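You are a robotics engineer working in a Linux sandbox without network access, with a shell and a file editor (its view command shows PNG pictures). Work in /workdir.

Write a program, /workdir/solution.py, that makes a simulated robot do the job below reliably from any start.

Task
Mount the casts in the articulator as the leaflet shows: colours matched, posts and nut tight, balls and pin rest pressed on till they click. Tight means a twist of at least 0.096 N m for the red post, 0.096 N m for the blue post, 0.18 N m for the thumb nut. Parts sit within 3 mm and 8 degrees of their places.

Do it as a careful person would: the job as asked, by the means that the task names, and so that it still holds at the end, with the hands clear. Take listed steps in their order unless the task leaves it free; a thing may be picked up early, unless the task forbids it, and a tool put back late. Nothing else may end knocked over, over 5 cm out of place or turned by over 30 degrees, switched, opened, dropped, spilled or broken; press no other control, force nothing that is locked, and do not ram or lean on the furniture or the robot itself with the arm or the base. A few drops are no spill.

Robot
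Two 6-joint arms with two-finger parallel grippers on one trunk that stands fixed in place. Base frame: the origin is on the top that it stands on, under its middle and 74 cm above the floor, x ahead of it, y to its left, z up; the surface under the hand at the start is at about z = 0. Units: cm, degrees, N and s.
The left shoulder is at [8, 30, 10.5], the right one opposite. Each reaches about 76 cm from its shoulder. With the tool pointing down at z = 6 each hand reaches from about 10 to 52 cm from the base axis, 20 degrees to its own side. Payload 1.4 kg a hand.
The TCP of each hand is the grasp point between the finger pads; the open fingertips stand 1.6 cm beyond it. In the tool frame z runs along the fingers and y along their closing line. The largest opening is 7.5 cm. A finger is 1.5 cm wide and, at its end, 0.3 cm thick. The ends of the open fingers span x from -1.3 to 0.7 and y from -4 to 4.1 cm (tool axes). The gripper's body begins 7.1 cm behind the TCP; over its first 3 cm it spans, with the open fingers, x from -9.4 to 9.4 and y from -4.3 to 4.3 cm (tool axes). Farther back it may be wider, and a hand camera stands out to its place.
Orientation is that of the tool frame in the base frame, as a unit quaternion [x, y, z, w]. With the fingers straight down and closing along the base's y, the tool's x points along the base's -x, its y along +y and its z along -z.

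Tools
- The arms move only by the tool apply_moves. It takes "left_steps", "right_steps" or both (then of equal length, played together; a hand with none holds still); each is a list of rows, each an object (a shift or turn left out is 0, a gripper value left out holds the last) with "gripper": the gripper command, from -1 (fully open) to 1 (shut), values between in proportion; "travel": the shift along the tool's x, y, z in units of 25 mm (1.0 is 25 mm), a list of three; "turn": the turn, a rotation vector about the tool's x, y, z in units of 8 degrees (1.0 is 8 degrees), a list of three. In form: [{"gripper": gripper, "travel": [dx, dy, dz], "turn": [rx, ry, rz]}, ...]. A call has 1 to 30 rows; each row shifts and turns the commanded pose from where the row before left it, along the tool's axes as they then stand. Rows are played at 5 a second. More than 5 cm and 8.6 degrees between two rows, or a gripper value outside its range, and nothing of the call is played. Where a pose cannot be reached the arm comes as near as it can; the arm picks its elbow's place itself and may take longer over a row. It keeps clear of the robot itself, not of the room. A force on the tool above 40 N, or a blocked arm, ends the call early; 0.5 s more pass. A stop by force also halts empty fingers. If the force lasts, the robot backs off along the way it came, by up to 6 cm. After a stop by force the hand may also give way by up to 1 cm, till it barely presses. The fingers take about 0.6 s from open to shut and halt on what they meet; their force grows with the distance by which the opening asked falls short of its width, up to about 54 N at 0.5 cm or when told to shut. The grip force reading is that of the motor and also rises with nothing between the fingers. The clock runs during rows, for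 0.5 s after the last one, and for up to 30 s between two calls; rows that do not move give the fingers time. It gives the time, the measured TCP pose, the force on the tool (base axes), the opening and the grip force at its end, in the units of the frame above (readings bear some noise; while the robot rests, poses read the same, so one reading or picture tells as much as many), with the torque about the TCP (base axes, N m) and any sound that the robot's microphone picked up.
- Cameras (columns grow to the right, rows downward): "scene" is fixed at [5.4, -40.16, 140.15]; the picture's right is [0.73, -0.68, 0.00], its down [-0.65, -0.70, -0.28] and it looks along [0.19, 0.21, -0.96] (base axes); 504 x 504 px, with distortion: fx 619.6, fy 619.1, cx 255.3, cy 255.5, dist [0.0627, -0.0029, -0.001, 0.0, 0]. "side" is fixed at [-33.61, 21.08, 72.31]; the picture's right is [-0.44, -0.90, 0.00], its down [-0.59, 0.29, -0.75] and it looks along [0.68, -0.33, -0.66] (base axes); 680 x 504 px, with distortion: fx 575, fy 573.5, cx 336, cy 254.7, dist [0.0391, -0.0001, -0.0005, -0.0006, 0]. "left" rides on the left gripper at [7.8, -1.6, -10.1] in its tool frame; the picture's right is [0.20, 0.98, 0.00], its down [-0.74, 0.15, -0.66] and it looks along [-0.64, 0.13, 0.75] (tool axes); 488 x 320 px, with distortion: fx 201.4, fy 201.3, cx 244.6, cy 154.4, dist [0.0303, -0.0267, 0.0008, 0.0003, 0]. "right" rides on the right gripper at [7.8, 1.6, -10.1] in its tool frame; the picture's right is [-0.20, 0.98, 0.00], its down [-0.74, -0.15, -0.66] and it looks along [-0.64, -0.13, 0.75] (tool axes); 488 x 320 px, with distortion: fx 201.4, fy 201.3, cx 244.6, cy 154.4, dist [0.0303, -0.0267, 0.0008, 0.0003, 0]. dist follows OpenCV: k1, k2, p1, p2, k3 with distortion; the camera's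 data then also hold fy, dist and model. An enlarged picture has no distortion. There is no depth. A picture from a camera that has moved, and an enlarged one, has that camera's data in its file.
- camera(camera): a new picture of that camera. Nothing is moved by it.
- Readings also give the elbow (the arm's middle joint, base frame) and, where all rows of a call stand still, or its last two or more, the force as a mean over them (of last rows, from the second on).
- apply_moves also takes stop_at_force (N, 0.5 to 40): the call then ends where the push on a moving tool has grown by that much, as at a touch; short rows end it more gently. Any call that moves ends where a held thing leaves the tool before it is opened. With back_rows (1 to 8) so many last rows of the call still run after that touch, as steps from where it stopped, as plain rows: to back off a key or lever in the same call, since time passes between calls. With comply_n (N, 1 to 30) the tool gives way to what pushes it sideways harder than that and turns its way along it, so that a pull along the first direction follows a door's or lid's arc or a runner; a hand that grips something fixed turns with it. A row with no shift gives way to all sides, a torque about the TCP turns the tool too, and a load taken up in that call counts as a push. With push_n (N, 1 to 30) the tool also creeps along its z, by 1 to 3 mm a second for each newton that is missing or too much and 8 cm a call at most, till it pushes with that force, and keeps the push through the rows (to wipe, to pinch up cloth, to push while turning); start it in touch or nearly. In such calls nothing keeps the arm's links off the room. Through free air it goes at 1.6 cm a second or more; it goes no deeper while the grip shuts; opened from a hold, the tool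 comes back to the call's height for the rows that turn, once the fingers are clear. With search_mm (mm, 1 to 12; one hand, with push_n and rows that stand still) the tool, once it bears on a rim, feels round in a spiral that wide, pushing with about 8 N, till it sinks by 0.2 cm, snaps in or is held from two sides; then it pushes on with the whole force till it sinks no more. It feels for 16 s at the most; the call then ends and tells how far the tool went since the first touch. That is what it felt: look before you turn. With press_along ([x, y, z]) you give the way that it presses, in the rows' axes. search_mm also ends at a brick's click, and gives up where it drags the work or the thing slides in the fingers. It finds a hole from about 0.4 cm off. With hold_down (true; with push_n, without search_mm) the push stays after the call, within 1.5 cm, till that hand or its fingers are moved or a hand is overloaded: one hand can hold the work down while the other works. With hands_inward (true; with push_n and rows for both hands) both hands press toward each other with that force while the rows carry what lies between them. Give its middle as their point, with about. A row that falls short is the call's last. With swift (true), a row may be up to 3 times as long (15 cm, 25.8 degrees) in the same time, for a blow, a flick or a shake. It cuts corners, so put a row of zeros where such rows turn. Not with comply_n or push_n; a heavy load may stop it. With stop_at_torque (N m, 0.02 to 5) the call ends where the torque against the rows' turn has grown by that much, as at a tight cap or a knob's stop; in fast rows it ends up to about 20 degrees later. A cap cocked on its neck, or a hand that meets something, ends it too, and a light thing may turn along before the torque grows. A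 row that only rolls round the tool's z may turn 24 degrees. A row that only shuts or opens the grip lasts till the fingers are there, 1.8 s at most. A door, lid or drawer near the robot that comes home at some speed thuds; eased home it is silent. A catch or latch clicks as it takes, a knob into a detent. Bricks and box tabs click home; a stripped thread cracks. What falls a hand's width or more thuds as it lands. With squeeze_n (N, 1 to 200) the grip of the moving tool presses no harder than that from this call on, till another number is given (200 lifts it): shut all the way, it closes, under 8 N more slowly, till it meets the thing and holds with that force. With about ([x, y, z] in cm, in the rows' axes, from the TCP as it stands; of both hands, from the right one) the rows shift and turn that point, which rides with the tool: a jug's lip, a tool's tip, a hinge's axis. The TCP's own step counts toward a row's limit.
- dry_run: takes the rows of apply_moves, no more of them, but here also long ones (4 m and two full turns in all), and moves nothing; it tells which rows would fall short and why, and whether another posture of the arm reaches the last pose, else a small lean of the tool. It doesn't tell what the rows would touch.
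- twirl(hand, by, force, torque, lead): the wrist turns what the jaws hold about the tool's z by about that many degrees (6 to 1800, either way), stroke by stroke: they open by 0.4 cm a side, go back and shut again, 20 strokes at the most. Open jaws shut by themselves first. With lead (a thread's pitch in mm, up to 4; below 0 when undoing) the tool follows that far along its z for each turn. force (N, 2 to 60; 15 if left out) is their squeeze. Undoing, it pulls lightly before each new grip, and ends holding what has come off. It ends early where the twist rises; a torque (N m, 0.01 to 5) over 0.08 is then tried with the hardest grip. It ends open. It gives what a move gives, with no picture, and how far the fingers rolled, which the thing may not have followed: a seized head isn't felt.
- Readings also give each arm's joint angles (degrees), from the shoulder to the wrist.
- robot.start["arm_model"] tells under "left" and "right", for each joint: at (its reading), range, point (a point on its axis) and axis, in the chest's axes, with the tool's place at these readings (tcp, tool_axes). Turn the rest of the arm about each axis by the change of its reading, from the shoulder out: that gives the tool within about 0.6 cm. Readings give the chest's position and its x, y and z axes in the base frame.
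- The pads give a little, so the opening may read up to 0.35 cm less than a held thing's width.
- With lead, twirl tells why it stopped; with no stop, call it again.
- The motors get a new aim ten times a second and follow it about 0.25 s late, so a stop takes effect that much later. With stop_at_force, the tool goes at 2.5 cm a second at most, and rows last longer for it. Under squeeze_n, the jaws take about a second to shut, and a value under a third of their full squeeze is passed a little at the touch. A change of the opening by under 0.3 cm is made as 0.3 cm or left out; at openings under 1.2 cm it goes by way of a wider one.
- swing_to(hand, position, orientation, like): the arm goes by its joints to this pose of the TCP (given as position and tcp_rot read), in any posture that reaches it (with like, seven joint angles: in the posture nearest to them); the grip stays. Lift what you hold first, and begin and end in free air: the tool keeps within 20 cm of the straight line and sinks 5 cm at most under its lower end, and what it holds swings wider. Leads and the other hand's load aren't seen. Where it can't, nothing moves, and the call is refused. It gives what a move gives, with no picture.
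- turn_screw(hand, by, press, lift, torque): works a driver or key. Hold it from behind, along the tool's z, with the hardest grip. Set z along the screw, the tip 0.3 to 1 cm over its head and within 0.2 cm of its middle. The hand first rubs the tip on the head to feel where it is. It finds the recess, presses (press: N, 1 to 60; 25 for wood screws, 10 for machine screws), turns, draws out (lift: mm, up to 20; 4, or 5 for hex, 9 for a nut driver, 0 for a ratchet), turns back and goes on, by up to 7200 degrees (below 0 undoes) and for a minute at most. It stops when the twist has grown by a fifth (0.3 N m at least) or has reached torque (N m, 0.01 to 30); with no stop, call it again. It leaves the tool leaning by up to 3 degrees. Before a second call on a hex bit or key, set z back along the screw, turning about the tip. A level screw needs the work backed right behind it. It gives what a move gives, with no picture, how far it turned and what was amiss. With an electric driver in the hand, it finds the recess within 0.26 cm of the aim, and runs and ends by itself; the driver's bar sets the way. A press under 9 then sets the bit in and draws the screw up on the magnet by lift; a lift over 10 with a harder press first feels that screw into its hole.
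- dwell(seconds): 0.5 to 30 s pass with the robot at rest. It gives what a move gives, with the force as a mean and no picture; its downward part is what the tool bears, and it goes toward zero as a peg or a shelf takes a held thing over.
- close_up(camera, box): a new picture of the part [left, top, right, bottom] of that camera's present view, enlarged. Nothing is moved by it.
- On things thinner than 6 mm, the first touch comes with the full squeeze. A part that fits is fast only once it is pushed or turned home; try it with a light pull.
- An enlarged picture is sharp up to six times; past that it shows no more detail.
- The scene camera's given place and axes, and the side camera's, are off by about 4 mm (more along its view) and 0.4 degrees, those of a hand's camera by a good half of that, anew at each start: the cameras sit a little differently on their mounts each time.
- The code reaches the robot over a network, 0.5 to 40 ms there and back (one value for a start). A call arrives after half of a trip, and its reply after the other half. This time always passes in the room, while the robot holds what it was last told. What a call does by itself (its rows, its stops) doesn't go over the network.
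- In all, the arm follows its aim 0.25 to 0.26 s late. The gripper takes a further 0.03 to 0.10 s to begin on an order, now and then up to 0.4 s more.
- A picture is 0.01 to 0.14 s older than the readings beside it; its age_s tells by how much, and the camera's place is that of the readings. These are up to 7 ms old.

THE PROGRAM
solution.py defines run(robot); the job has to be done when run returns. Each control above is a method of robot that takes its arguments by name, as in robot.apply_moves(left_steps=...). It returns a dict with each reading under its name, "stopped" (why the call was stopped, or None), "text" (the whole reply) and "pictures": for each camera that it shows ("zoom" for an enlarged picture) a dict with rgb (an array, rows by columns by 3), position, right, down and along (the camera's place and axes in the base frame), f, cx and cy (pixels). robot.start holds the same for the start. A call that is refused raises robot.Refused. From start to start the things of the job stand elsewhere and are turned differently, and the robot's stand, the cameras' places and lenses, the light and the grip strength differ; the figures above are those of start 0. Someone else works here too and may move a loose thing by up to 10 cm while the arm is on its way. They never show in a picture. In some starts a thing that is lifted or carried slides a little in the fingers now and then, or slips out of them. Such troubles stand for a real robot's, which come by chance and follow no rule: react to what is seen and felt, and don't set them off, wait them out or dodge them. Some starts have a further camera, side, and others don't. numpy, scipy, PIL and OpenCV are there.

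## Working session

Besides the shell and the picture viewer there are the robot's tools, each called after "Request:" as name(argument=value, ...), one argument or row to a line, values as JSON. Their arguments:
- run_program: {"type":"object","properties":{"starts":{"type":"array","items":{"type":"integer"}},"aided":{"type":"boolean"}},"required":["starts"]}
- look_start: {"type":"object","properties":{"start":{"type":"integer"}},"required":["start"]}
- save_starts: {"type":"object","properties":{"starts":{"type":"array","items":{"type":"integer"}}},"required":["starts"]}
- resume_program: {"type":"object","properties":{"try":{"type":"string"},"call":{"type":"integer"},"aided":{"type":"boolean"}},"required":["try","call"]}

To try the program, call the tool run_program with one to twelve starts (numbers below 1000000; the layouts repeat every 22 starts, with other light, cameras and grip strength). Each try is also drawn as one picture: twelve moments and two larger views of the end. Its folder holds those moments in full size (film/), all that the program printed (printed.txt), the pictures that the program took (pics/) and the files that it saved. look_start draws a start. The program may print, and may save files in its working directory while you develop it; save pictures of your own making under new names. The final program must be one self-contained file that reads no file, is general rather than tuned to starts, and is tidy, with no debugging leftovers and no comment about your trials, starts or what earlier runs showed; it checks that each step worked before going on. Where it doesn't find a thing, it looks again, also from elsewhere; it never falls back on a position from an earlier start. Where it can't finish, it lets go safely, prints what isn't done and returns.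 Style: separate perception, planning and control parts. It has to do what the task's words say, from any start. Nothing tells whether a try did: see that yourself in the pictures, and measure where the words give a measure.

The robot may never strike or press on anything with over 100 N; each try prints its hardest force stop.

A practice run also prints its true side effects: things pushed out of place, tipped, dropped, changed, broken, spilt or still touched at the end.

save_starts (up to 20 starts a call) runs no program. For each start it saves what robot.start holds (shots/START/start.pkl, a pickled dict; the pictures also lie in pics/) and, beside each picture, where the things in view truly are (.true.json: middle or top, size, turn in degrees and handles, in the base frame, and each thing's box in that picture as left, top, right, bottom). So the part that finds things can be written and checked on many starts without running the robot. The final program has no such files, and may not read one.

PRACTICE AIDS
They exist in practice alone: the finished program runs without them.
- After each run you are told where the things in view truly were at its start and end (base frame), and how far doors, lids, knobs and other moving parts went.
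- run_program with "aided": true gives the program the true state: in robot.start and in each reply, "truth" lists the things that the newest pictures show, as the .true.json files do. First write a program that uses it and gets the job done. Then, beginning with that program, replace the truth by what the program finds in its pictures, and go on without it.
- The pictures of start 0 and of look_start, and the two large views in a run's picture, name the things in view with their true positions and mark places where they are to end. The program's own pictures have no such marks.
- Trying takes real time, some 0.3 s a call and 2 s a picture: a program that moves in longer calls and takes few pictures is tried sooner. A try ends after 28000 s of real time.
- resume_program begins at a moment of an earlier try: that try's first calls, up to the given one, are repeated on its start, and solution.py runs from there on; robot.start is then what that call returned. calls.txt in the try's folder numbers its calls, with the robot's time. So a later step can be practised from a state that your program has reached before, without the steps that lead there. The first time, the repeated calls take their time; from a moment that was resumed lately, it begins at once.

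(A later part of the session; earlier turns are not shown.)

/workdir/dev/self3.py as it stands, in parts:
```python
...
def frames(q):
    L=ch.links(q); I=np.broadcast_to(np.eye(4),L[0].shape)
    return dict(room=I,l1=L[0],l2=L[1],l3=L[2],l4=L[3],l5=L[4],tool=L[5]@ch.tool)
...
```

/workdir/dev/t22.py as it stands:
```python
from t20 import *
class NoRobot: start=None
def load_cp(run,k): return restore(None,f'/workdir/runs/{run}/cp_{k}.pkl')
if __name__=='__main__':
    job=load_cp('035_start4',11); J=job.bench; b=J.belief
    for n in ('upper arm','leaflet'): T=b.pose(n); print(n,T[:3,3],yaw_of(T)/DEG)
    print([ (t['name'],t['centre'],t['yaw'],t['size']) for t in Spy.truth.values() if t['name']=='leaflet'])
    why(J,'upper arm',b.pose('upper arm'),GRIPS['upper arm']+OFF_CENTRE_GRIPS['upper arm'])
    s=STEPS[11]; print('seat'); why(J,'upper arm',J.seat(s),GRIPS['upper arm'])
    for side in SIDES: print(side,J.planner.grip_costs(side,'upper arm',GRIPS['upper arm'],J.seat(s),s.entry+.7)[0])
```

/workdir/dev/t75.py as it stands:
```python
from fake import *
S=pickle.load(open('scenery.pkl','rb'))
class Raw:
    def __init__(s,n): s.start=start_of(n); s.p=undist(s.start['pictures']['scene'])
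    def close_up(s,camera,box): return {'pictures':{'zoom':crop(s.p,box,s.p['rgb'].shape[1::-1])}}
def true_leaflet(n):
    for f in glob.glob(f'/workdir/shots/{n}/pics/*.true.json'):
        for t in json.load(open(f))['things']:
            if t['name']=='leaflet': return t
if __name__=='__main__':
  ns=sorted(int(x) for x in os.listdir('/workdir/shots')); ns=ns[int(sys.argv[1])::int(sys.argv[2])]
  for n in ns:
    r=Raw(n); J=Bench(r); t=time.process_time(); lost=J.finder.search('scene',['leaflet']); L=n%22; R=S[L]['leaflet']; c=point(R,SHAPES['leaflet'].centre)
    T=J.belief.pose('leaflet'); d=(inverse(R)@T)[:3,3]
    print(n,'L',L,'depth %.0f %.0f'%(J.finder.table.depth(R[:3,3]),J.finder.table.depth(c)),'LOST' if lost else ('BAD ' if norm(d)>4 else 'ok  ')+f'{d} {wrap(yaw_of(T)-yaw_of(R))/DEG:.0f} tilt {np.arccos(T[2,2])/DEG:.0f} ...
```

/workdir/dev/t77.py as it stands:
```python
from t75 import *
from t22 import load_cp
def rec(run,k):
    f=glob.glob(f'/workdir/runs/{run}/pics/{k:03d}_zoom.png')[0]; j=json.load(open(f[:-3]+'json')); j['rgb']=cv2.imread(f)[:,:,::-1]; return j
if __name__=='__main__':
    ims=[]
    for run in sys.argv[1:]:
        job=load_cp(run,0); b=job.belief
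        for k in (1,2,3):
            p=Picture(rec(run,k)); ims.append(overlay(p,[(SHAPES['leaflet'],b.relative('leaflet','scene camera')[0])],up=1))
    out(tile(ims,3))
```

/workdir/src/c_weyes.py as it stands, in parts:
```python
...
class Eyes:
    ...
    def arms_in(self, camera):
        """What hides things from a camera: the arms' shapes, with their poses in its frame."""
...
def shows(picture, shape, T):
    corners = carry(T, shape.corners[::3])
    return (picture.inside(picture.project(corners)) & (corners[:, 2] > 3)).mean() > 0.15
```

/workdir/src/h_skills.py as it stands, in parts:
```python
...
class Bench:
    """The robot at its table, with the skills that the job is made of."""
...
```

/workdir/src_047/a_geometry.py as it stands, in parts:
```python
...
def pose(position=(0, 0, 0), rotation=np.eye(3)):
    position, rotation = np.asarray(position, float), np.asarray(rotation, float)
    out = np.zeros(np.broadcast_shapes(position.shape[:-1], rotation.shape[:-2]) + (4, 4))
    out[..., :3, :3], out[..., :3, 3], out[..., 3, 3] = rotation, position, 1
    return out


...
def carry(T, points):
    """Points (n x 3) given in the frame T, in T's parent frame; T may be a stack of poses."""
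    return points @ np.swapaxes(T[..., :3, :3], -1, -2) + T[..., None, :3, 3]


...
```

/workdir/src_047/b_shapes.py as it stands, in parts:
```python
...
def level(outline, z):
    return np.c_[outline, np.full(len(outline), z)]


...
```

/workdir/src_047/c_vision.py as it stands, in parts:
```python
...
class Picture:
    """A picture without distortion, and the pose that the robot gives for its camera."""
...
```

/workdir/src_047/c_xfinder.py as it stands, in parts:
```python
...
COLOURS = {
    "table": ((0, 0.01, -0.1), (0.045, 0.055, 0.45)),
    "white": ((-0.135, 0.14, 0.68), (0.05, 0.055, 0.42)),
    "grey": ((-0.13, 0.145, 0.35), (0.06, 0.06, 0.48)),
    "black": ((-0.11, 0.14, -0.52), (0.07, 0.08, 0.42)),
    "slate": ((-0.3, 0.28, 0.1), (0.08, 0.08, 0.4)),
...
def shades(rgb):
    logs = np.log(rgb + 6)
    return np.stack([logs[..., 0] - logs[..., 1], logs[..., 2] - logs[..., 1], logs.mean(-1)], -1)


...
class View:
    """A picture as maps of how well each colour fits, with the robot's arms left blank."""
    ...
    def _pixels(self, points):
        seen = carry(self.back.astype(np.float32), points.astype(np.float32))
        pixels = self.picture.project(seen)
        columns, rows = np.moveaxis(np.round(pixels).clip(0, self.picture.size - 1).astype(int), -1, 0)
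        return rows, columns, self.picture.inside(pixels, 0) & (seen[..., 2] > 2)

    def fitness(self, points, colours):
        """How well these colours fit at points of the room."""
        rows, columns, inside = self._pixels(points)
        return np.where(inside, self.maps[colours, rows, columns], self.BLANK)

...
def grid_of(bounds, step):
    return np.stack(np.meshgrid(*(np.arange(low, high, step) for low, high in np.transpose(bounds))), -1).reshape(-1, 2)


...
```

View /workdir/pics/m1.png

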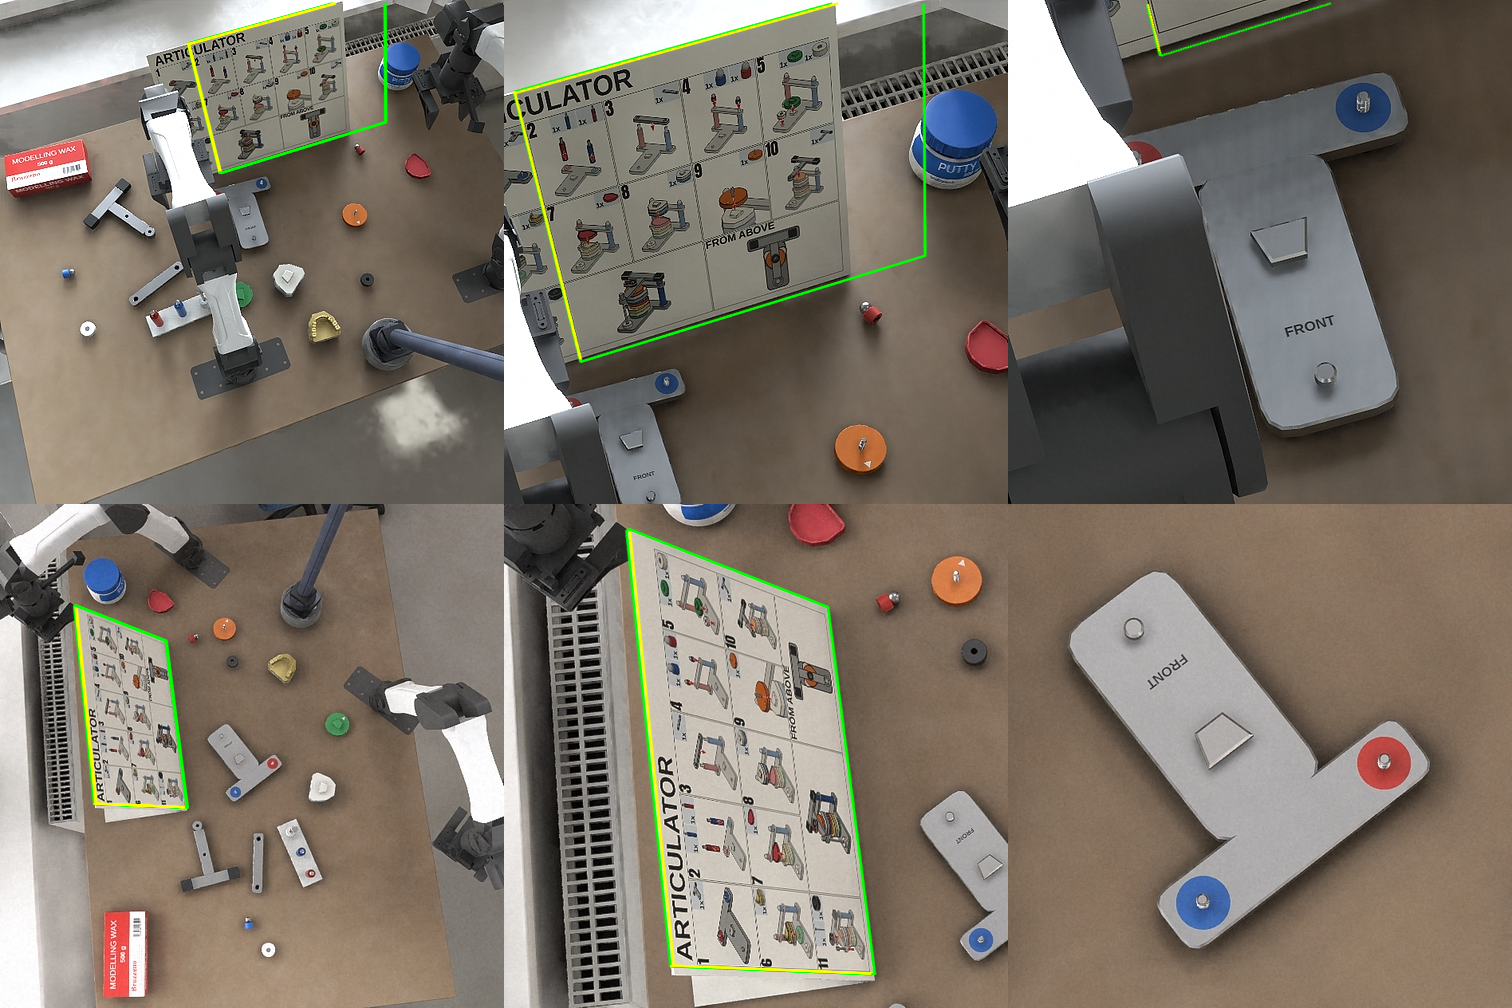

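```bash
cd /workdir/dev && cat > t78.py <<'E'
from t77 import *
rows=[]
def stat(tag,J,pic,L):
    v=View(pic,J.belief.pose('scene camera'),J.eyes.arms_in('scene')); R=S[L]['leaflet']
    pts=carry(R,level(grid_of([(-18,3),(18,27)],1.0),0)); pts=pts[v.shows(pts)]
    if len(pts)<50: return
    sh=(shades(cv2.GaussianBlur(pic.rgb,(0,0),.6))-v.table)[v._pixels(pts)[:2]]
    rows.append((np.median(sh,0),tag,L,v.fitness(pts,list(COLOURS).index('grey')).mean(),v.fitness(pts,0).mean(),len(pts),np.subtract(*np.percentile(sh,[84,16],0))/2))
for n in sorted(int(x) for x in os.listdir('/workdir/shots')):
    r=Raw(n); J=Bench(r); stat(n,J,Picture(r.p),n%22)
for run in sorted(glob.glob('/workdir/runs/047_*')):
    n=int(run.split('start')[-1]); J=Bench(Raw({6:50,7:51}.get(n%22,n%22))); p=Picture(rec(run.split('/')[-1],1)); J.belief.frames['scene camera'].pose=p.read_pose; stat(n,J,p,n%22)
M=np.array([r[0] for r in rows]); print(M.mean(0),M.std(0),M.min(0),M.max(0),np.median([r[6] for r in rows],0))
for r in sorted(rows,key=lambda r:r[3])[:16]: print(r[1],r[2],r[0],'grey %.2f table %.2f n%d'%r[3:6])
E
python3 t78.py
```

```text
[-0.13  0.13  0.36] [0.01 0.02 0.13] [-0.16  0.06  0.02] [-0.1   0.17  0.62] [0.01 0.01 0.21]
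10 10 [-0.13  0.12  0.62] grey 0.80 table 0.05 n816
104 16 [-0.14  0.14  0.02] grey 0.80 table 0.03 n836
132 0 [-0.12  0.12  0.06] grey 0.82 table 0.04 n864
17 17 [-0.13  0.13  0.58] grey 0.83 table 0.04 n852
127 17 [-0.12  0.11  0.1 ] grey 0.83 table 0.06 n854
189 13 [-0.1   0.06  0.34] grey 0.84 table 0.19 n757
107 19 [-0.14  0.15  0.12] grey 0.85 table 0.03 n864
111 1 [-0.13  0.12  0.12] grey 0.85 table 0.04 n859
179 3 [-0.12  0.12  0.57] grey 0.85 table 0.06 n864
128 18 [-0.13  0.14  0.13] grey 0.85 table 0.04 n832
13 13 [-0.1   0.08  0.23] grey 0.86 table 0.15 n791
101 13 [-0.12  0.12  0.18] grey 0.86 table 0.05 n748
154 0 [-0.13  0.16  0.14] grey 0.86 table 0.02 n864
23 1 [-0.12  0.11  0.15] grey 0.86 table 0.06 n861
125 15 [-0.11  0.1   0.25] grey 0.86 table 0.07 n861
177 1 [-0.12  0.11  0.47] grey 0.86 table 0.07 n859
```

```bash
cd /workdir; wc -l src/*.py
```

```text
   119 src/a_geometry.py
   198 src/b_shapes.py
   108 src/b_things.py
   217 src/c_belief.py
   208 src/c_vision.py
   173 src/c_weyes.py
   406 src/c_xfinder.py
    95 src/d_kinematics.py
   175 src/e_room.py
   477 src/f_planner.py
    46 src/f_steps.py
   200 src/g_arm.py
   560 src/h_skills.py
   137 src/i_job.py
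  3119 total
```

```bash
cd /workdir; cat src/c_xfinder.py
```

```text
# ======================================================================================
# Perception: finding things on the table
# ======================================================================================

# Logarithms of red over green, of blue over green and of brightness, each against the table's: means, deviations.
COLOURS = {
    "table": ((0, 0.01, -0.1), (0.045, 0.055, 0.45)),
    "white": ((-0.135, 0.14, 0.68), (0.05, 0.055, 0.42)),
    "grey": ((-0.13, 0.145, 0.35), (0.06, 0.06, 0.48)),
    "black": ((-0.11, 0.14, -0.52), (0.07, 0.08, 0.42)),
    "slate": ((-0.3, 0.28, 0.1), (0.08, 0.08, 0.4)),
    "red": ((0.66, 0.1, -0.15), (0.27, 0.08, 0.4)),
    "pink": ((0.69, 0.21, 0.02), (0.16, 0.06, 0.35)),
    "orange": ((0.38, -0.43, 0.07), (0.1, 0.16, 0.35)),
    "yellow": ((-0.04, -0.22, 0.3), (0.045, 0.08, 0.35)),
    "green": ((-0.75, -0.26, -0.08), (0.22, 0.1, 0.35)),
    "blue": ((-0.5, 0.58, -0.06), (0.22, 0.18, 0.4)),
}
DRAB = np.isin(list(COLOURS), ("white", "grey", "black", "slate"))
WORKSPACE = np.array([(-12.0, -66.0), (92.0, 70.0)])
TABLE_MIDDLE = np.array([(8.0, -22.0), (44.0, 32.0)])
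GLANCES = np.vstack([Z, unit(level(circle(0.55)[::5], 1))])


def shades(rgb):
    logs = np.log(rgb + 6)
    return np.stack([logs[..., 0] - logs[..., 1], logs[..., 2] - logs[..., 1], logs.mean(-1)], -1)


def commonest_shade(samples, start):
    """The middle of the crowd of shades whose hue is near that of start."""
    for width in (0.1, 0.06):
        start = np.average(samples, 0, np.exp(-(norm((samples - start)[:, :2]) / width) ** 2) + 1e-9)
    return start


@dataclass
class Probes:
    """Points in and around a thing that show the same colour from most directions above it."""
    points: np.ndarray
    colours: np.ndarray
    weights: np.ndarray
    size: float

    def core(self):
        """The indices of the innermost probes of each of the thing's own colours."""
        order = np.argsort(norm(self.points[:, :2]))
        return np.concatenate([order[self.colours[order] == k][:2] for k in np.unique(self.colours) if k])


def make_probes(parts, blur):
    """Probes for shapes at poses (shape, pose) that stand together on the table, for a picture with this blur (cm)."""
    corners = np.vstack([carry(T, shape.corners) for shape, T in parts])
    size = norm(corners[:, :2]).max()
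    random, border = np.random.default_rng(0), 0.9 + 0.1 * size
    inner = np.vstack([carry(T, random.dirichlet(np.full(len(s.corners), 2 / len(s.corners)), 150) @ s.corners)
                       for shape, T in parts for s in shape.solids]
                      + [carry(T, level(random.dirichlet(np.ones(len(m.outline)), 20) @ m.outline, m.z))
                         for shape, T in parts for m in shape.marks])
    edges = np.vstack([carry(T, shape.points) for shape, T in parts])
    edges = random.choice(edges[edges[:, 2] < 12], 400)
    around = edges + level(circle(border), 0)[random.integers(ROUND, size=len(edges))] * random.uniform(0.5, 1, (len(edges), 1))
    points, seen = np.vstack([inner, around]), []
    for glance, aside in zip(np.vstack([GLANCES] * 2), level(circle(blur + 0.02 * size), 0)[::2]):
        eye = 150 * glance
        ends = points + aside
        ends = eye + (ends - eye) * eye[2] / (eye[2] - ends[:, 2:])
        shares, colours = zip(*(shape.colours_seen(point(inverse(T), eye), carry(inverse(T), ends)) for shape, T in parts))
        seen.append(np.where(np.isfinite(shares).any(0), np.array(colours)[np.argmin(shares, 0), np.arange(len(ends))], "table"))
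    chosen, colours, weights = [], [], []
    for k, colour in enumerate(COLOURS):
        steady = (np.array(seen) == colour).mean(0)
        fine = np.flatnonzero(steady > 0.8)
        picks = spread_evenly(points[fine], size + (26 if colour == "table" else 14), 2 * blur + 0.04 * size)
        chosen += fine[picks].tolist()
        colours += [k] * len(picks)
        weights += [max(len(picks), 1) ** -0.6] * len(picks)
    return Probes(points[chosen], np.array(colours), np.array(weights) / sum(weights), size)


def spread_evenly(points, count, apart):
    """The indices of up to so many points that lie as far apart as can be."""
    picks, away = [], np.full(len(points), np.inf)
    while len(picks) < count and away.max(initial=0) > apart:
        picks.append(int(away.argmax()))
        away = np.minimum(away, norm(points - points[picks[-1]]))
    return picks


class View:
    """A picture as maps of how well each colour fits, with the robot's arms left blank."""
    BLANK = 0.4

    def __init__(self, picture, where, arms, table=None):
        self.picture, self.back = picture, inverse(where)
        self.covered, core = (np.any([self._silhouette(*arm, size) for arm in arms], 0) for size in (1.2, 0.6))
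        shade = shades(cv2.GaussianBlur(picture.rgb, (0, 0), 0.6))
        if table is None:
            spots = level(grid_of(TABLE_MIDDLE, 1.0), 0)
            spots = spots[self.shows(spots)]
            samples = shade[self._pixels(spots)[:2]] if len(spots) > 100 else shade[::3, ::3].reshape(-1, 3)
            self.table = commonest_shade(samples, np.median(samples, 0))
        else:
            self.table = commonest_shade(shade[::3, ::3].reshape(-1, 3), table)
        shade = (shade - self.table).astype(np.float32)
        likely = np.array([(1 + (((shade - np.float32(mean)) / np.float32(deviation)) ** 2).sum(-1) / 6) ** -4.5
                           for mean, deviation in COLOURS.values()])
        self.maps = likely / (0.8 * likely.max(0) + 0.2 * likely + 0.004)
        self.drab = self.maps[~DRAB].max(0) < 0.5
        patches = cv2.connectedComponents((self.covered & self.drab).astype(np.uint8), connectivity=4)[1]
        self.maps[:, np.isin(patches, np.unique(patches[core & self.drab]))] = self.BLANK

    def _patch(self, corners, margin=0.0):
        """The pixels that a convex body with these corners in the camera's frame covers, with a margin in cm."""
        mask = np.zeros(self.picture.rgb.shape[:2], np.uint8)
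        if corners[:, 2].min() > 1:
            pixels = self.picture.project(corners[:, None] + level(circle(margin)[::3], 0)).reshape(-1, 2)
            cv2.fillConvexPoly(mask, cv2.convexHull(pixels.round().astype(np.int32)), 1)
        return mask > 0

    def _silhouette(self, shape, T, size):
        """The pixels that a part of the robot covers, with its balls at this share of their size."""
        if not isinstance(shape, Blob):
            return np.any([self._patch(carry(T, solid.corners)) for solid in shape.solids], 0)
        mask, centres = np.zeros(self.picture.rgb.shape[:2], np.uint8), carry(T, shape.balls[:, :3])
        for pixel, depth, radius in zip(self.picture.project(centres), centres[:, 2], size * shape.balls[:, 3]):
            if depth > 2 * radius:
                cv2.circle(mask, pixel.astype(int).tolist(), int(self.picture.focal * radius / depth), 1, -1)
        return mask > 0

    def hide(self, name, T):
        """Make background of a thing that is at the pose T in the room; what lies on it in another colour stays."""
        shape, T = SHAPES[name], self.back @ T
        pieces = [(s.corners, s.colour) for s in shape.solids] + [(level(m.outline, m.z), m.colour) for m in shape.marks]
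        for corners, colour in pieces:
            self.covered |= self._patch(carry(T, corners))
            patch = self._patch(carry(T, corners), 0.3)
            own = (self.maps[list(COLOURS).index(colour)][patch] > 0.2) | self.drab[patch] | (name in SCENERY)
            patch[patch] = own
            self.maps[:, patch] = self.BLANK
            self.maps[0, patch] = 0.8

    def _pixels(self, points):
        seen = carry(self.back.astype(np.float32), points.astype(np.float32))
        pixels = self.picture.project(seen)
        columns, rows = np.moveaxis(np.round(pixels).clip(0, self.picture.size - 1).astype(int), -1, 0)
        return rows, columns, self.picture.inside(pixels, 0) & (seen[..., 2] > 2)

    def fitness(self, points, colours):
        """How well these colours fit at points of the room."""
        rows, columns, inside = self._pixels(points)
        return np.where(inside, self.maps[colours, rows, columns], self.BLANK)

    def score(self, probes, spots, yaw):
        """How well a thing fits at each spot (x, y) with this yaw."""
        return self.fitness(level(spots, 0)[:, None] + probes.points @ rot(yaw * Z).T, probes.colours) @ probes.weights

    def by_colour(self, probes, row):
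        """How well each of a thing's own colours fits where a row (score, x, y, yaw) puts it, and all of them."""
        fitness, own = self.fitness(carry(flat_pose(*row[1:]), probes.points), probes.colours), probes.colours > 0
        each = [fitness[probes.colours == k].mean() for k in np.unique(probes.colours[own])]
        return np.array(each), np.average(fitness[own], weights=probes.weights[own])

    def shows(self, points):
        """Whether points of the room are sure to be in plain view."""
        rows, columns, inside = self._pixels(points)
        return inside & ~self.covered[rows, columns]

    def suspects(self, probes, spots, yaws):
        """How well a thing fits at the likelier of these spots: rows of score, x, y and yaw, the best first."""
        places, core = level(spots, 0)[:, None], probes.core()
        places = places[self.fitness(places + probes.points[core] * Z, probes.colours[core]).max(1) > self.BLANK - 0.02]
        if len(places) > 1500:
            places = places[(self.fitness(places + level(circle(probes.size + 2)[::4], 0), 0) > 0.6).sum(1) > 1]
        rows, own = [], probes.weights * (probes.colours > 0)
        for yaw in yaws:
            fitness = self.fitness(places + probes.points @ rot(yaw * Z).T, probes.colours)
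            seen = fitness @ own > 0.52 * own.sum()
            rows.append(np.c_[fitness[seen] @ probes.weights, places[seen, 0, :2], np.full(seen.sum(), yaw)])
        rows = np.vstack(rows)
        return rows[np.argsort(-rows[:, 0])[:20000]]


class Area:
    """A convex part of the ground plan."""

    def __init__(self, points):
        hull = ConvexHull(points[:, :2])
        self.corners, self.sides = level(hull.points[hull.vertices], 0), hull.equations

    def depth(self, points):
        """How far points lie inside."""
        return -(points[..., :2] @ self.sides[:, :2].T + self.sides[:, 2]).max(-1)


def bare_table(view):
    """The spots at which a view shows wide stretches of table."""
    spots = level(grid_of([(-90, -90), (90, 90)], 1.0), 0).reshape(180, 180, 3)
    bare = cv2.erode((view.fitness(spots, 0) > 0.7).astype(np.uint8), np.ones((3, 3)))
    patches = cv2.connectedComponents(bare, connectivity=4)[1]
    return spots[(np.bincount(patches.ravel())[patches] > 150) & (bare > 0)]


def grid_of(bounds, step):
    return np.stack(np.meshgrid(*(np.arange(low, high, step) for low, high in np.transpose(bounds))), -1).reshape(-1, 2)


def distinct(rows, count, apart, turned_by=np.inf):
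    """The first few rows (score, x, y, yaw) that differ by a distance or a turn."""
    out = []
    while len(rows) and len(out) < count:
        out.append(rows[0])
        rows = rows[(norm(rows[:, 1:3] - rows[0, 1:3]) > apart) | (np.abs(wrap(rows[:, 3] - rows[0, 3])) > turned_by)]
    return out


class Finder:
    """Searches whole pictures for things by their colours, and makes sure of each by its edges in a closer view."""
    SPOTS = level(grid_of(WORKSPACE, 2.0), 0)

    def __init__(self, belief, eyes):
        self.belief, self.eyes = belief, eyes
        self.promise, self.explained = np.ones(len(self.SPOTS)), np.zeros(len(self.SPOTS), bool)
        self.table = Area(np.array([np.zeros(3)] + [hand.chain.foot for hand in belief.hands.values()]))
        for name in SHAPES:
            belief.lose(name)
        for name, T in IN_BOARD.items():
            belief.put(name, "board", T, spread((0.1, 0.1, 0.05), (0.7, 0.7, 0)))

    def family(self, name):
        """A thing and what rides on it."""
        return [name] + [n for n in SHAPES if self.belief.frames[n].parent == name]

    def probes(self, name, stance, blur):
        return make_probes([(SHAPES[n], stance @ self.belief.relative(n, name)[0]) for n in self.family(name)], blur)

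    def loose(self):
        """The things that ride on nothing, the largest first."""
        return sorted((n for n in SHAPES if self.belief.frames[n].parent is None), key=lambda n: -SHAPES[n].radius)

    def smaller(self, name):
        return self.loose()[self.loose().index(name) + 1:]

    def view(self, picture, camera, shown, table=None):
        """A view in which all things but those shown are hidden; a whole picture needs no shade of the table."""
        view = View(picture, self.belief.pose(f"{camera} camera"), self.eyes.arms_in(camera), table)
        if camera == "scene" and table is None:
            self.table = Area(np.vstack([self.table.corners, bare_table(view)]))
        for name in self.belief.known(SHAPES):
            if not any(name in self.family(one) for one in shown):
                view.hide(name, self.belief.pose(name))
        return view

    def around(self, spots, width):
        """Weights for all spots that fall off with the distance from each of these."""
        return np.exp(-(norm((self.SPOTS - spots[..., None, :])[..., :2]) / width) ** 2)

    def lose(self, name):
        """Give up a thing's place; the search for it will begin around there."""
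        if self.belief.known([name]):
            self.promise = self.promise.clip(1) + 50 * self.around(self.belief.pose(name)[:3, 3], 10)
        self.belief.lose(name)

    def unexplained(self, spots):
        """How much of the table around each spot has never been seen bare, or under a known thing."""
        return self.around(spots, 10) @ (~self.explained & (self.table.depth(self.SPOTS) > 2))

    def next_spot(self):
        """The spot on the table around which a look promises the most."""
        spots = self.SPOTS[self.table.depth(self.SPOTS) > -4]
        spots = spots[(spots[:, :2] % 4 == 0).all(1)] if len(spots) > 100 else spots
        spot = spots[(self.around(spots, 7) @ (self.promise * (self.table.depth(self.SPOTS) > -8))).argmax()]
        self.promise *= 1 - 0.9 * self.around(spot, 9)
        return spot

    def search(self, camera, names, bounds=WORKSPACE):
        """Look for things in all that a camera sees of the ground within bounds; returns those that stay lost.

        A piece of a thing can pass for a smaller one, so the larger ones have the first claim.
        """
        names = set(names)
        overview = self.view(self.eyes.whole_picture(camera), camera, self.loose())
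        near = norm(self.SPOTS - inverse(overview.back)[:3, 3]) < (np.inf if camera == "scene" else 45)
        self.promise[overview.shows(self.SPOTS) & near] *= 0.6
        for name in self.loose():
            if name in names and self.seek(overview, camera, name, bounds):
                overview.back = inverse(self.belief.pose(f"{camera} camera"))
                names.update(n for n in self.belief.known(self.smaller(name))
                             if (self.heights_under(n, [name]) > 0.1).mean() > 0.4)
            for n in self.belief.known(self.family(name)):
                overview.hide(n, self.belief.pose(n))
        self.explained |= near & (overview.fitness(self.SPOTS, 0) > 0.6)
        return [name for name in self.loose() if name in names and not self.belief.known([name])]

    def seek(self, overview, camera, name, bounds):
        """Whether a thing is at one of the spots that look the most like it in a view."""
        suspects = []
        for stance in stances(name):
            probes = self.probes(name, stance, 0.3)
            spots = grid_of(bounds, 0.35 + 0.06 * probes.size)
            rows = overview.suspects(probes, spots[self.table.depth(spots) > -12], yaws_for(probes.size, 1.0))
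            suspects += [(row, stance) for row in distinct(plausible(name, rows), 3, probes.size) if row[0] > 0.6]
        suspects.sort(key=lambda suspect: -suspect[0][0])
        if any(self.confirm(camera, name, stance, row, overview.table) for row, stance in suspects[:5]):
            return True
        self.belief.lose(name)
        for row, _ in suspects[:1 * (camera == "scene" and name not in SCENERY)]:
            self.promise += 50 * (row[0] - 0.6) * self.around(level(row[None, 1:3], 0)[0], 3)
        return False

    def heights_under(self, name, others):
        """How high other things, with what rides on them, stand under the inner part of a thing."""
        shape = SHAPES[name]
        ends = carry(self.belief.pose(name), np.vstack([0.8 * shape.corners + 0.2 * shape.centre, shape.centre])) * (1, 1, 0)
        eye, shares = ends[-1] + 100 * Z, np.ones(len(ends))
        for other in self.belief.known(n for one in others if one not in SCENERY for n in self.family(one)):
            back = inverse(self.belief.pose(other))
            if norm(point(back, ends[-1])) < 25:
                shares = np.minimum(shares, SHAPES[other].colours_seen(point(back, eye), carry(back, ends))[0])
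        return 100 * (1 - shares)

    def suppose(self, camera, name, stance, row):
        """Believe a thing to rest where a row (score, x, y, yaw) from a camera's picture says, maybe on another."""
        size, frame, T = SHAPES[name].radius, f"{camera} camera", flat_pose(*row[1:]) @ stance
        self.belief.put(name, None, T, spread(0.5, 2) if name in SCENERY else spread(0.01, 0.1))
        heights = self.heights_under(name, set(self.loose()) - {name, *self.smaller(name)})
        if name in SEATS and 0.5 < heights.max() < 2.5:
            eye = self.belief.pose(frame)[:3, 3]
            lift = (eye - T[:3, 3]) / eye[2] * heights[heights > 0.1].mean() * min(2 * (heights > 0.1).mean(), 1)
            self.belief.put(name, None, shifted(T, lift), spread(0.4, 6))
        self.belief.stir(name, 10, np.clip(16 / size, 5, 12) * (name not in ROUND_PARTS or lies(stance)))
        T = self.belief.relative(name, frame)[0]
        sight = unit(inverse(T)[:3, 3])
        across = (np.eye(3) - np.outer(sight, sight)) / (0.15 + 0.05 * size) ** 2
        self.belief.absorb([(name, frame, T, block_diag(across, np.zeros((3, 3))), np.zeros(6))])

    def confirm(self, camera, name, stance, row, table):
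        """Take a closer look at a suspect; where it is the thing, the belief learns its place."""
        family, probes = self.family(name), self.probes(name, stance, 0.06)
        self.suppose(camera, name, stance, row)
        picture = self.eyes.picture(camera, np.vstack([carry(self.belief.pose(n), SHAPES[n].corners) for n in family]), 3.0)
        view, reach = self.view(picture, camera, [name, *self.smaller(name)], table), 1 + 0.1 * probes.size
        rows = view.suspects(probes, grid_of([row[1:3] - reach, row[1:3] + reach], reach / 10), yaws_for(probes.size, 0.2))
        rows, tried = plausible(name, rows), []
        for row in distinct(rows, 1 if name in ROUND_PARTS and not lies(stance) else 5, np.inf, 25 * DEG):
            each, own = view.by_colour(probes, row)
            if row[0] > max(rows[0, 0] - 0.1, 0.66) and own > 0.62 and ("plate" not in name or each.min() > 0.45):
                self.suppose(camera, name, stance, row)
                fits = self.eyes.fit(picture, camera, family)
                match = np.average([fits[n].match for n in family], weights=[fits[n].length + 1e-6 for n in family])
                if fits[name].good and match > max(0.45, 1.35 - row[0]) or "ball" in name and row[0] > 0.78:
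                    tried.append((match + row[0], row, fits))
                if match > 0.7:
                    break
        if tried:
            _, row, fits = max(tried, key=lambda t: t[0])
            self.suppose(camera, name, stance, row)
            self.eyes.absorb(camera, fits, name)
        return bool(tried)

    def check_dip(self, camera, name):
        """A ball on its side mostly lies level, but may have dipped onto its head: believe what matches better."""
        T = self.belief.pose(name)
        picture = self.eyes.picture(camera, carry(T, SHAPES[name].corners), 1.2)

        def suppose(dipped):
            lying = lying_pose(name, *point(T, SHAPES[name].centre)[:2], np.arctan2(T[1, 2], T[0, 2]), 17 * dipped)
            self.belief.put(name, None, lying @ flat_pose(0, 0, yaw_of(inverse(lying) @ T)), spread(0.01, 0.1))
            self.belief.stir(name, 0.25, 4)

        tried = []
        for dipped in (False, True):
            suppose(dipped)
            fits = self.eyes.fit(picture, camera, [name])
            tried.append((fits[name].match - 0.05 * dipped, fits))
        fits = max(tried, key=lambda t: t[0])[1]
        suppose((self.belief.pose(f"{camera} camera") @ fits[name].pose)[2, 2] < -np.sin(9 * DEG))
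        self.eyes.absorb(camera, fits, name)

    def gone(self, names):
        """Those of the things that the scene camera should see in their places, but doesn't."""
        view = self.view(self.eyes.whole_picture("scene"), "scene", names)
        missing = []
        for name in names:
            T = self.belief.pose(name)
            middle = point(T, SHAPES[name].centre) * (1, 1, 0)
            probes = self.probes(name, shifted(T, -middle), 0.3)
            spots = middle[:2] + grid_of([(-0.6, -0.6), (0.7, 0.7)], 0.3)
            each, _ = view.by_colour(probes, np.r_[0, spots[view.score(probes, spots, 0).argmax()], 0])
            bare = view.fitness(middle + probes.points[probes.colours > 0], 0).mean()
            if view.shows(middle + probes.points).mean() > 0.8 and each.max() < 0.55 and bare > 0.3:
                if not self.eyes.look("scene", [name])[name].good:
                    missing.append(name)
        return missing


def plausible(name, rows):
    """The rows (score, x, y, yaw) that may be true: the leaflet faces the robot."""
    return rows[np.sin(np.arctan2(rows[:, 2], rows[:, 1]) - rows[:, 3]) > 0.3] if name == "leaflet" else rows


def yaws_for(size, step):
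    """Yaws between which the far end of a thing of this size moves by about a step."""
    return np.linspace(0, 2 * np.pi, int(np.clip(2 * np.pi * size / step, 16, 90)), endpoint=False)
```

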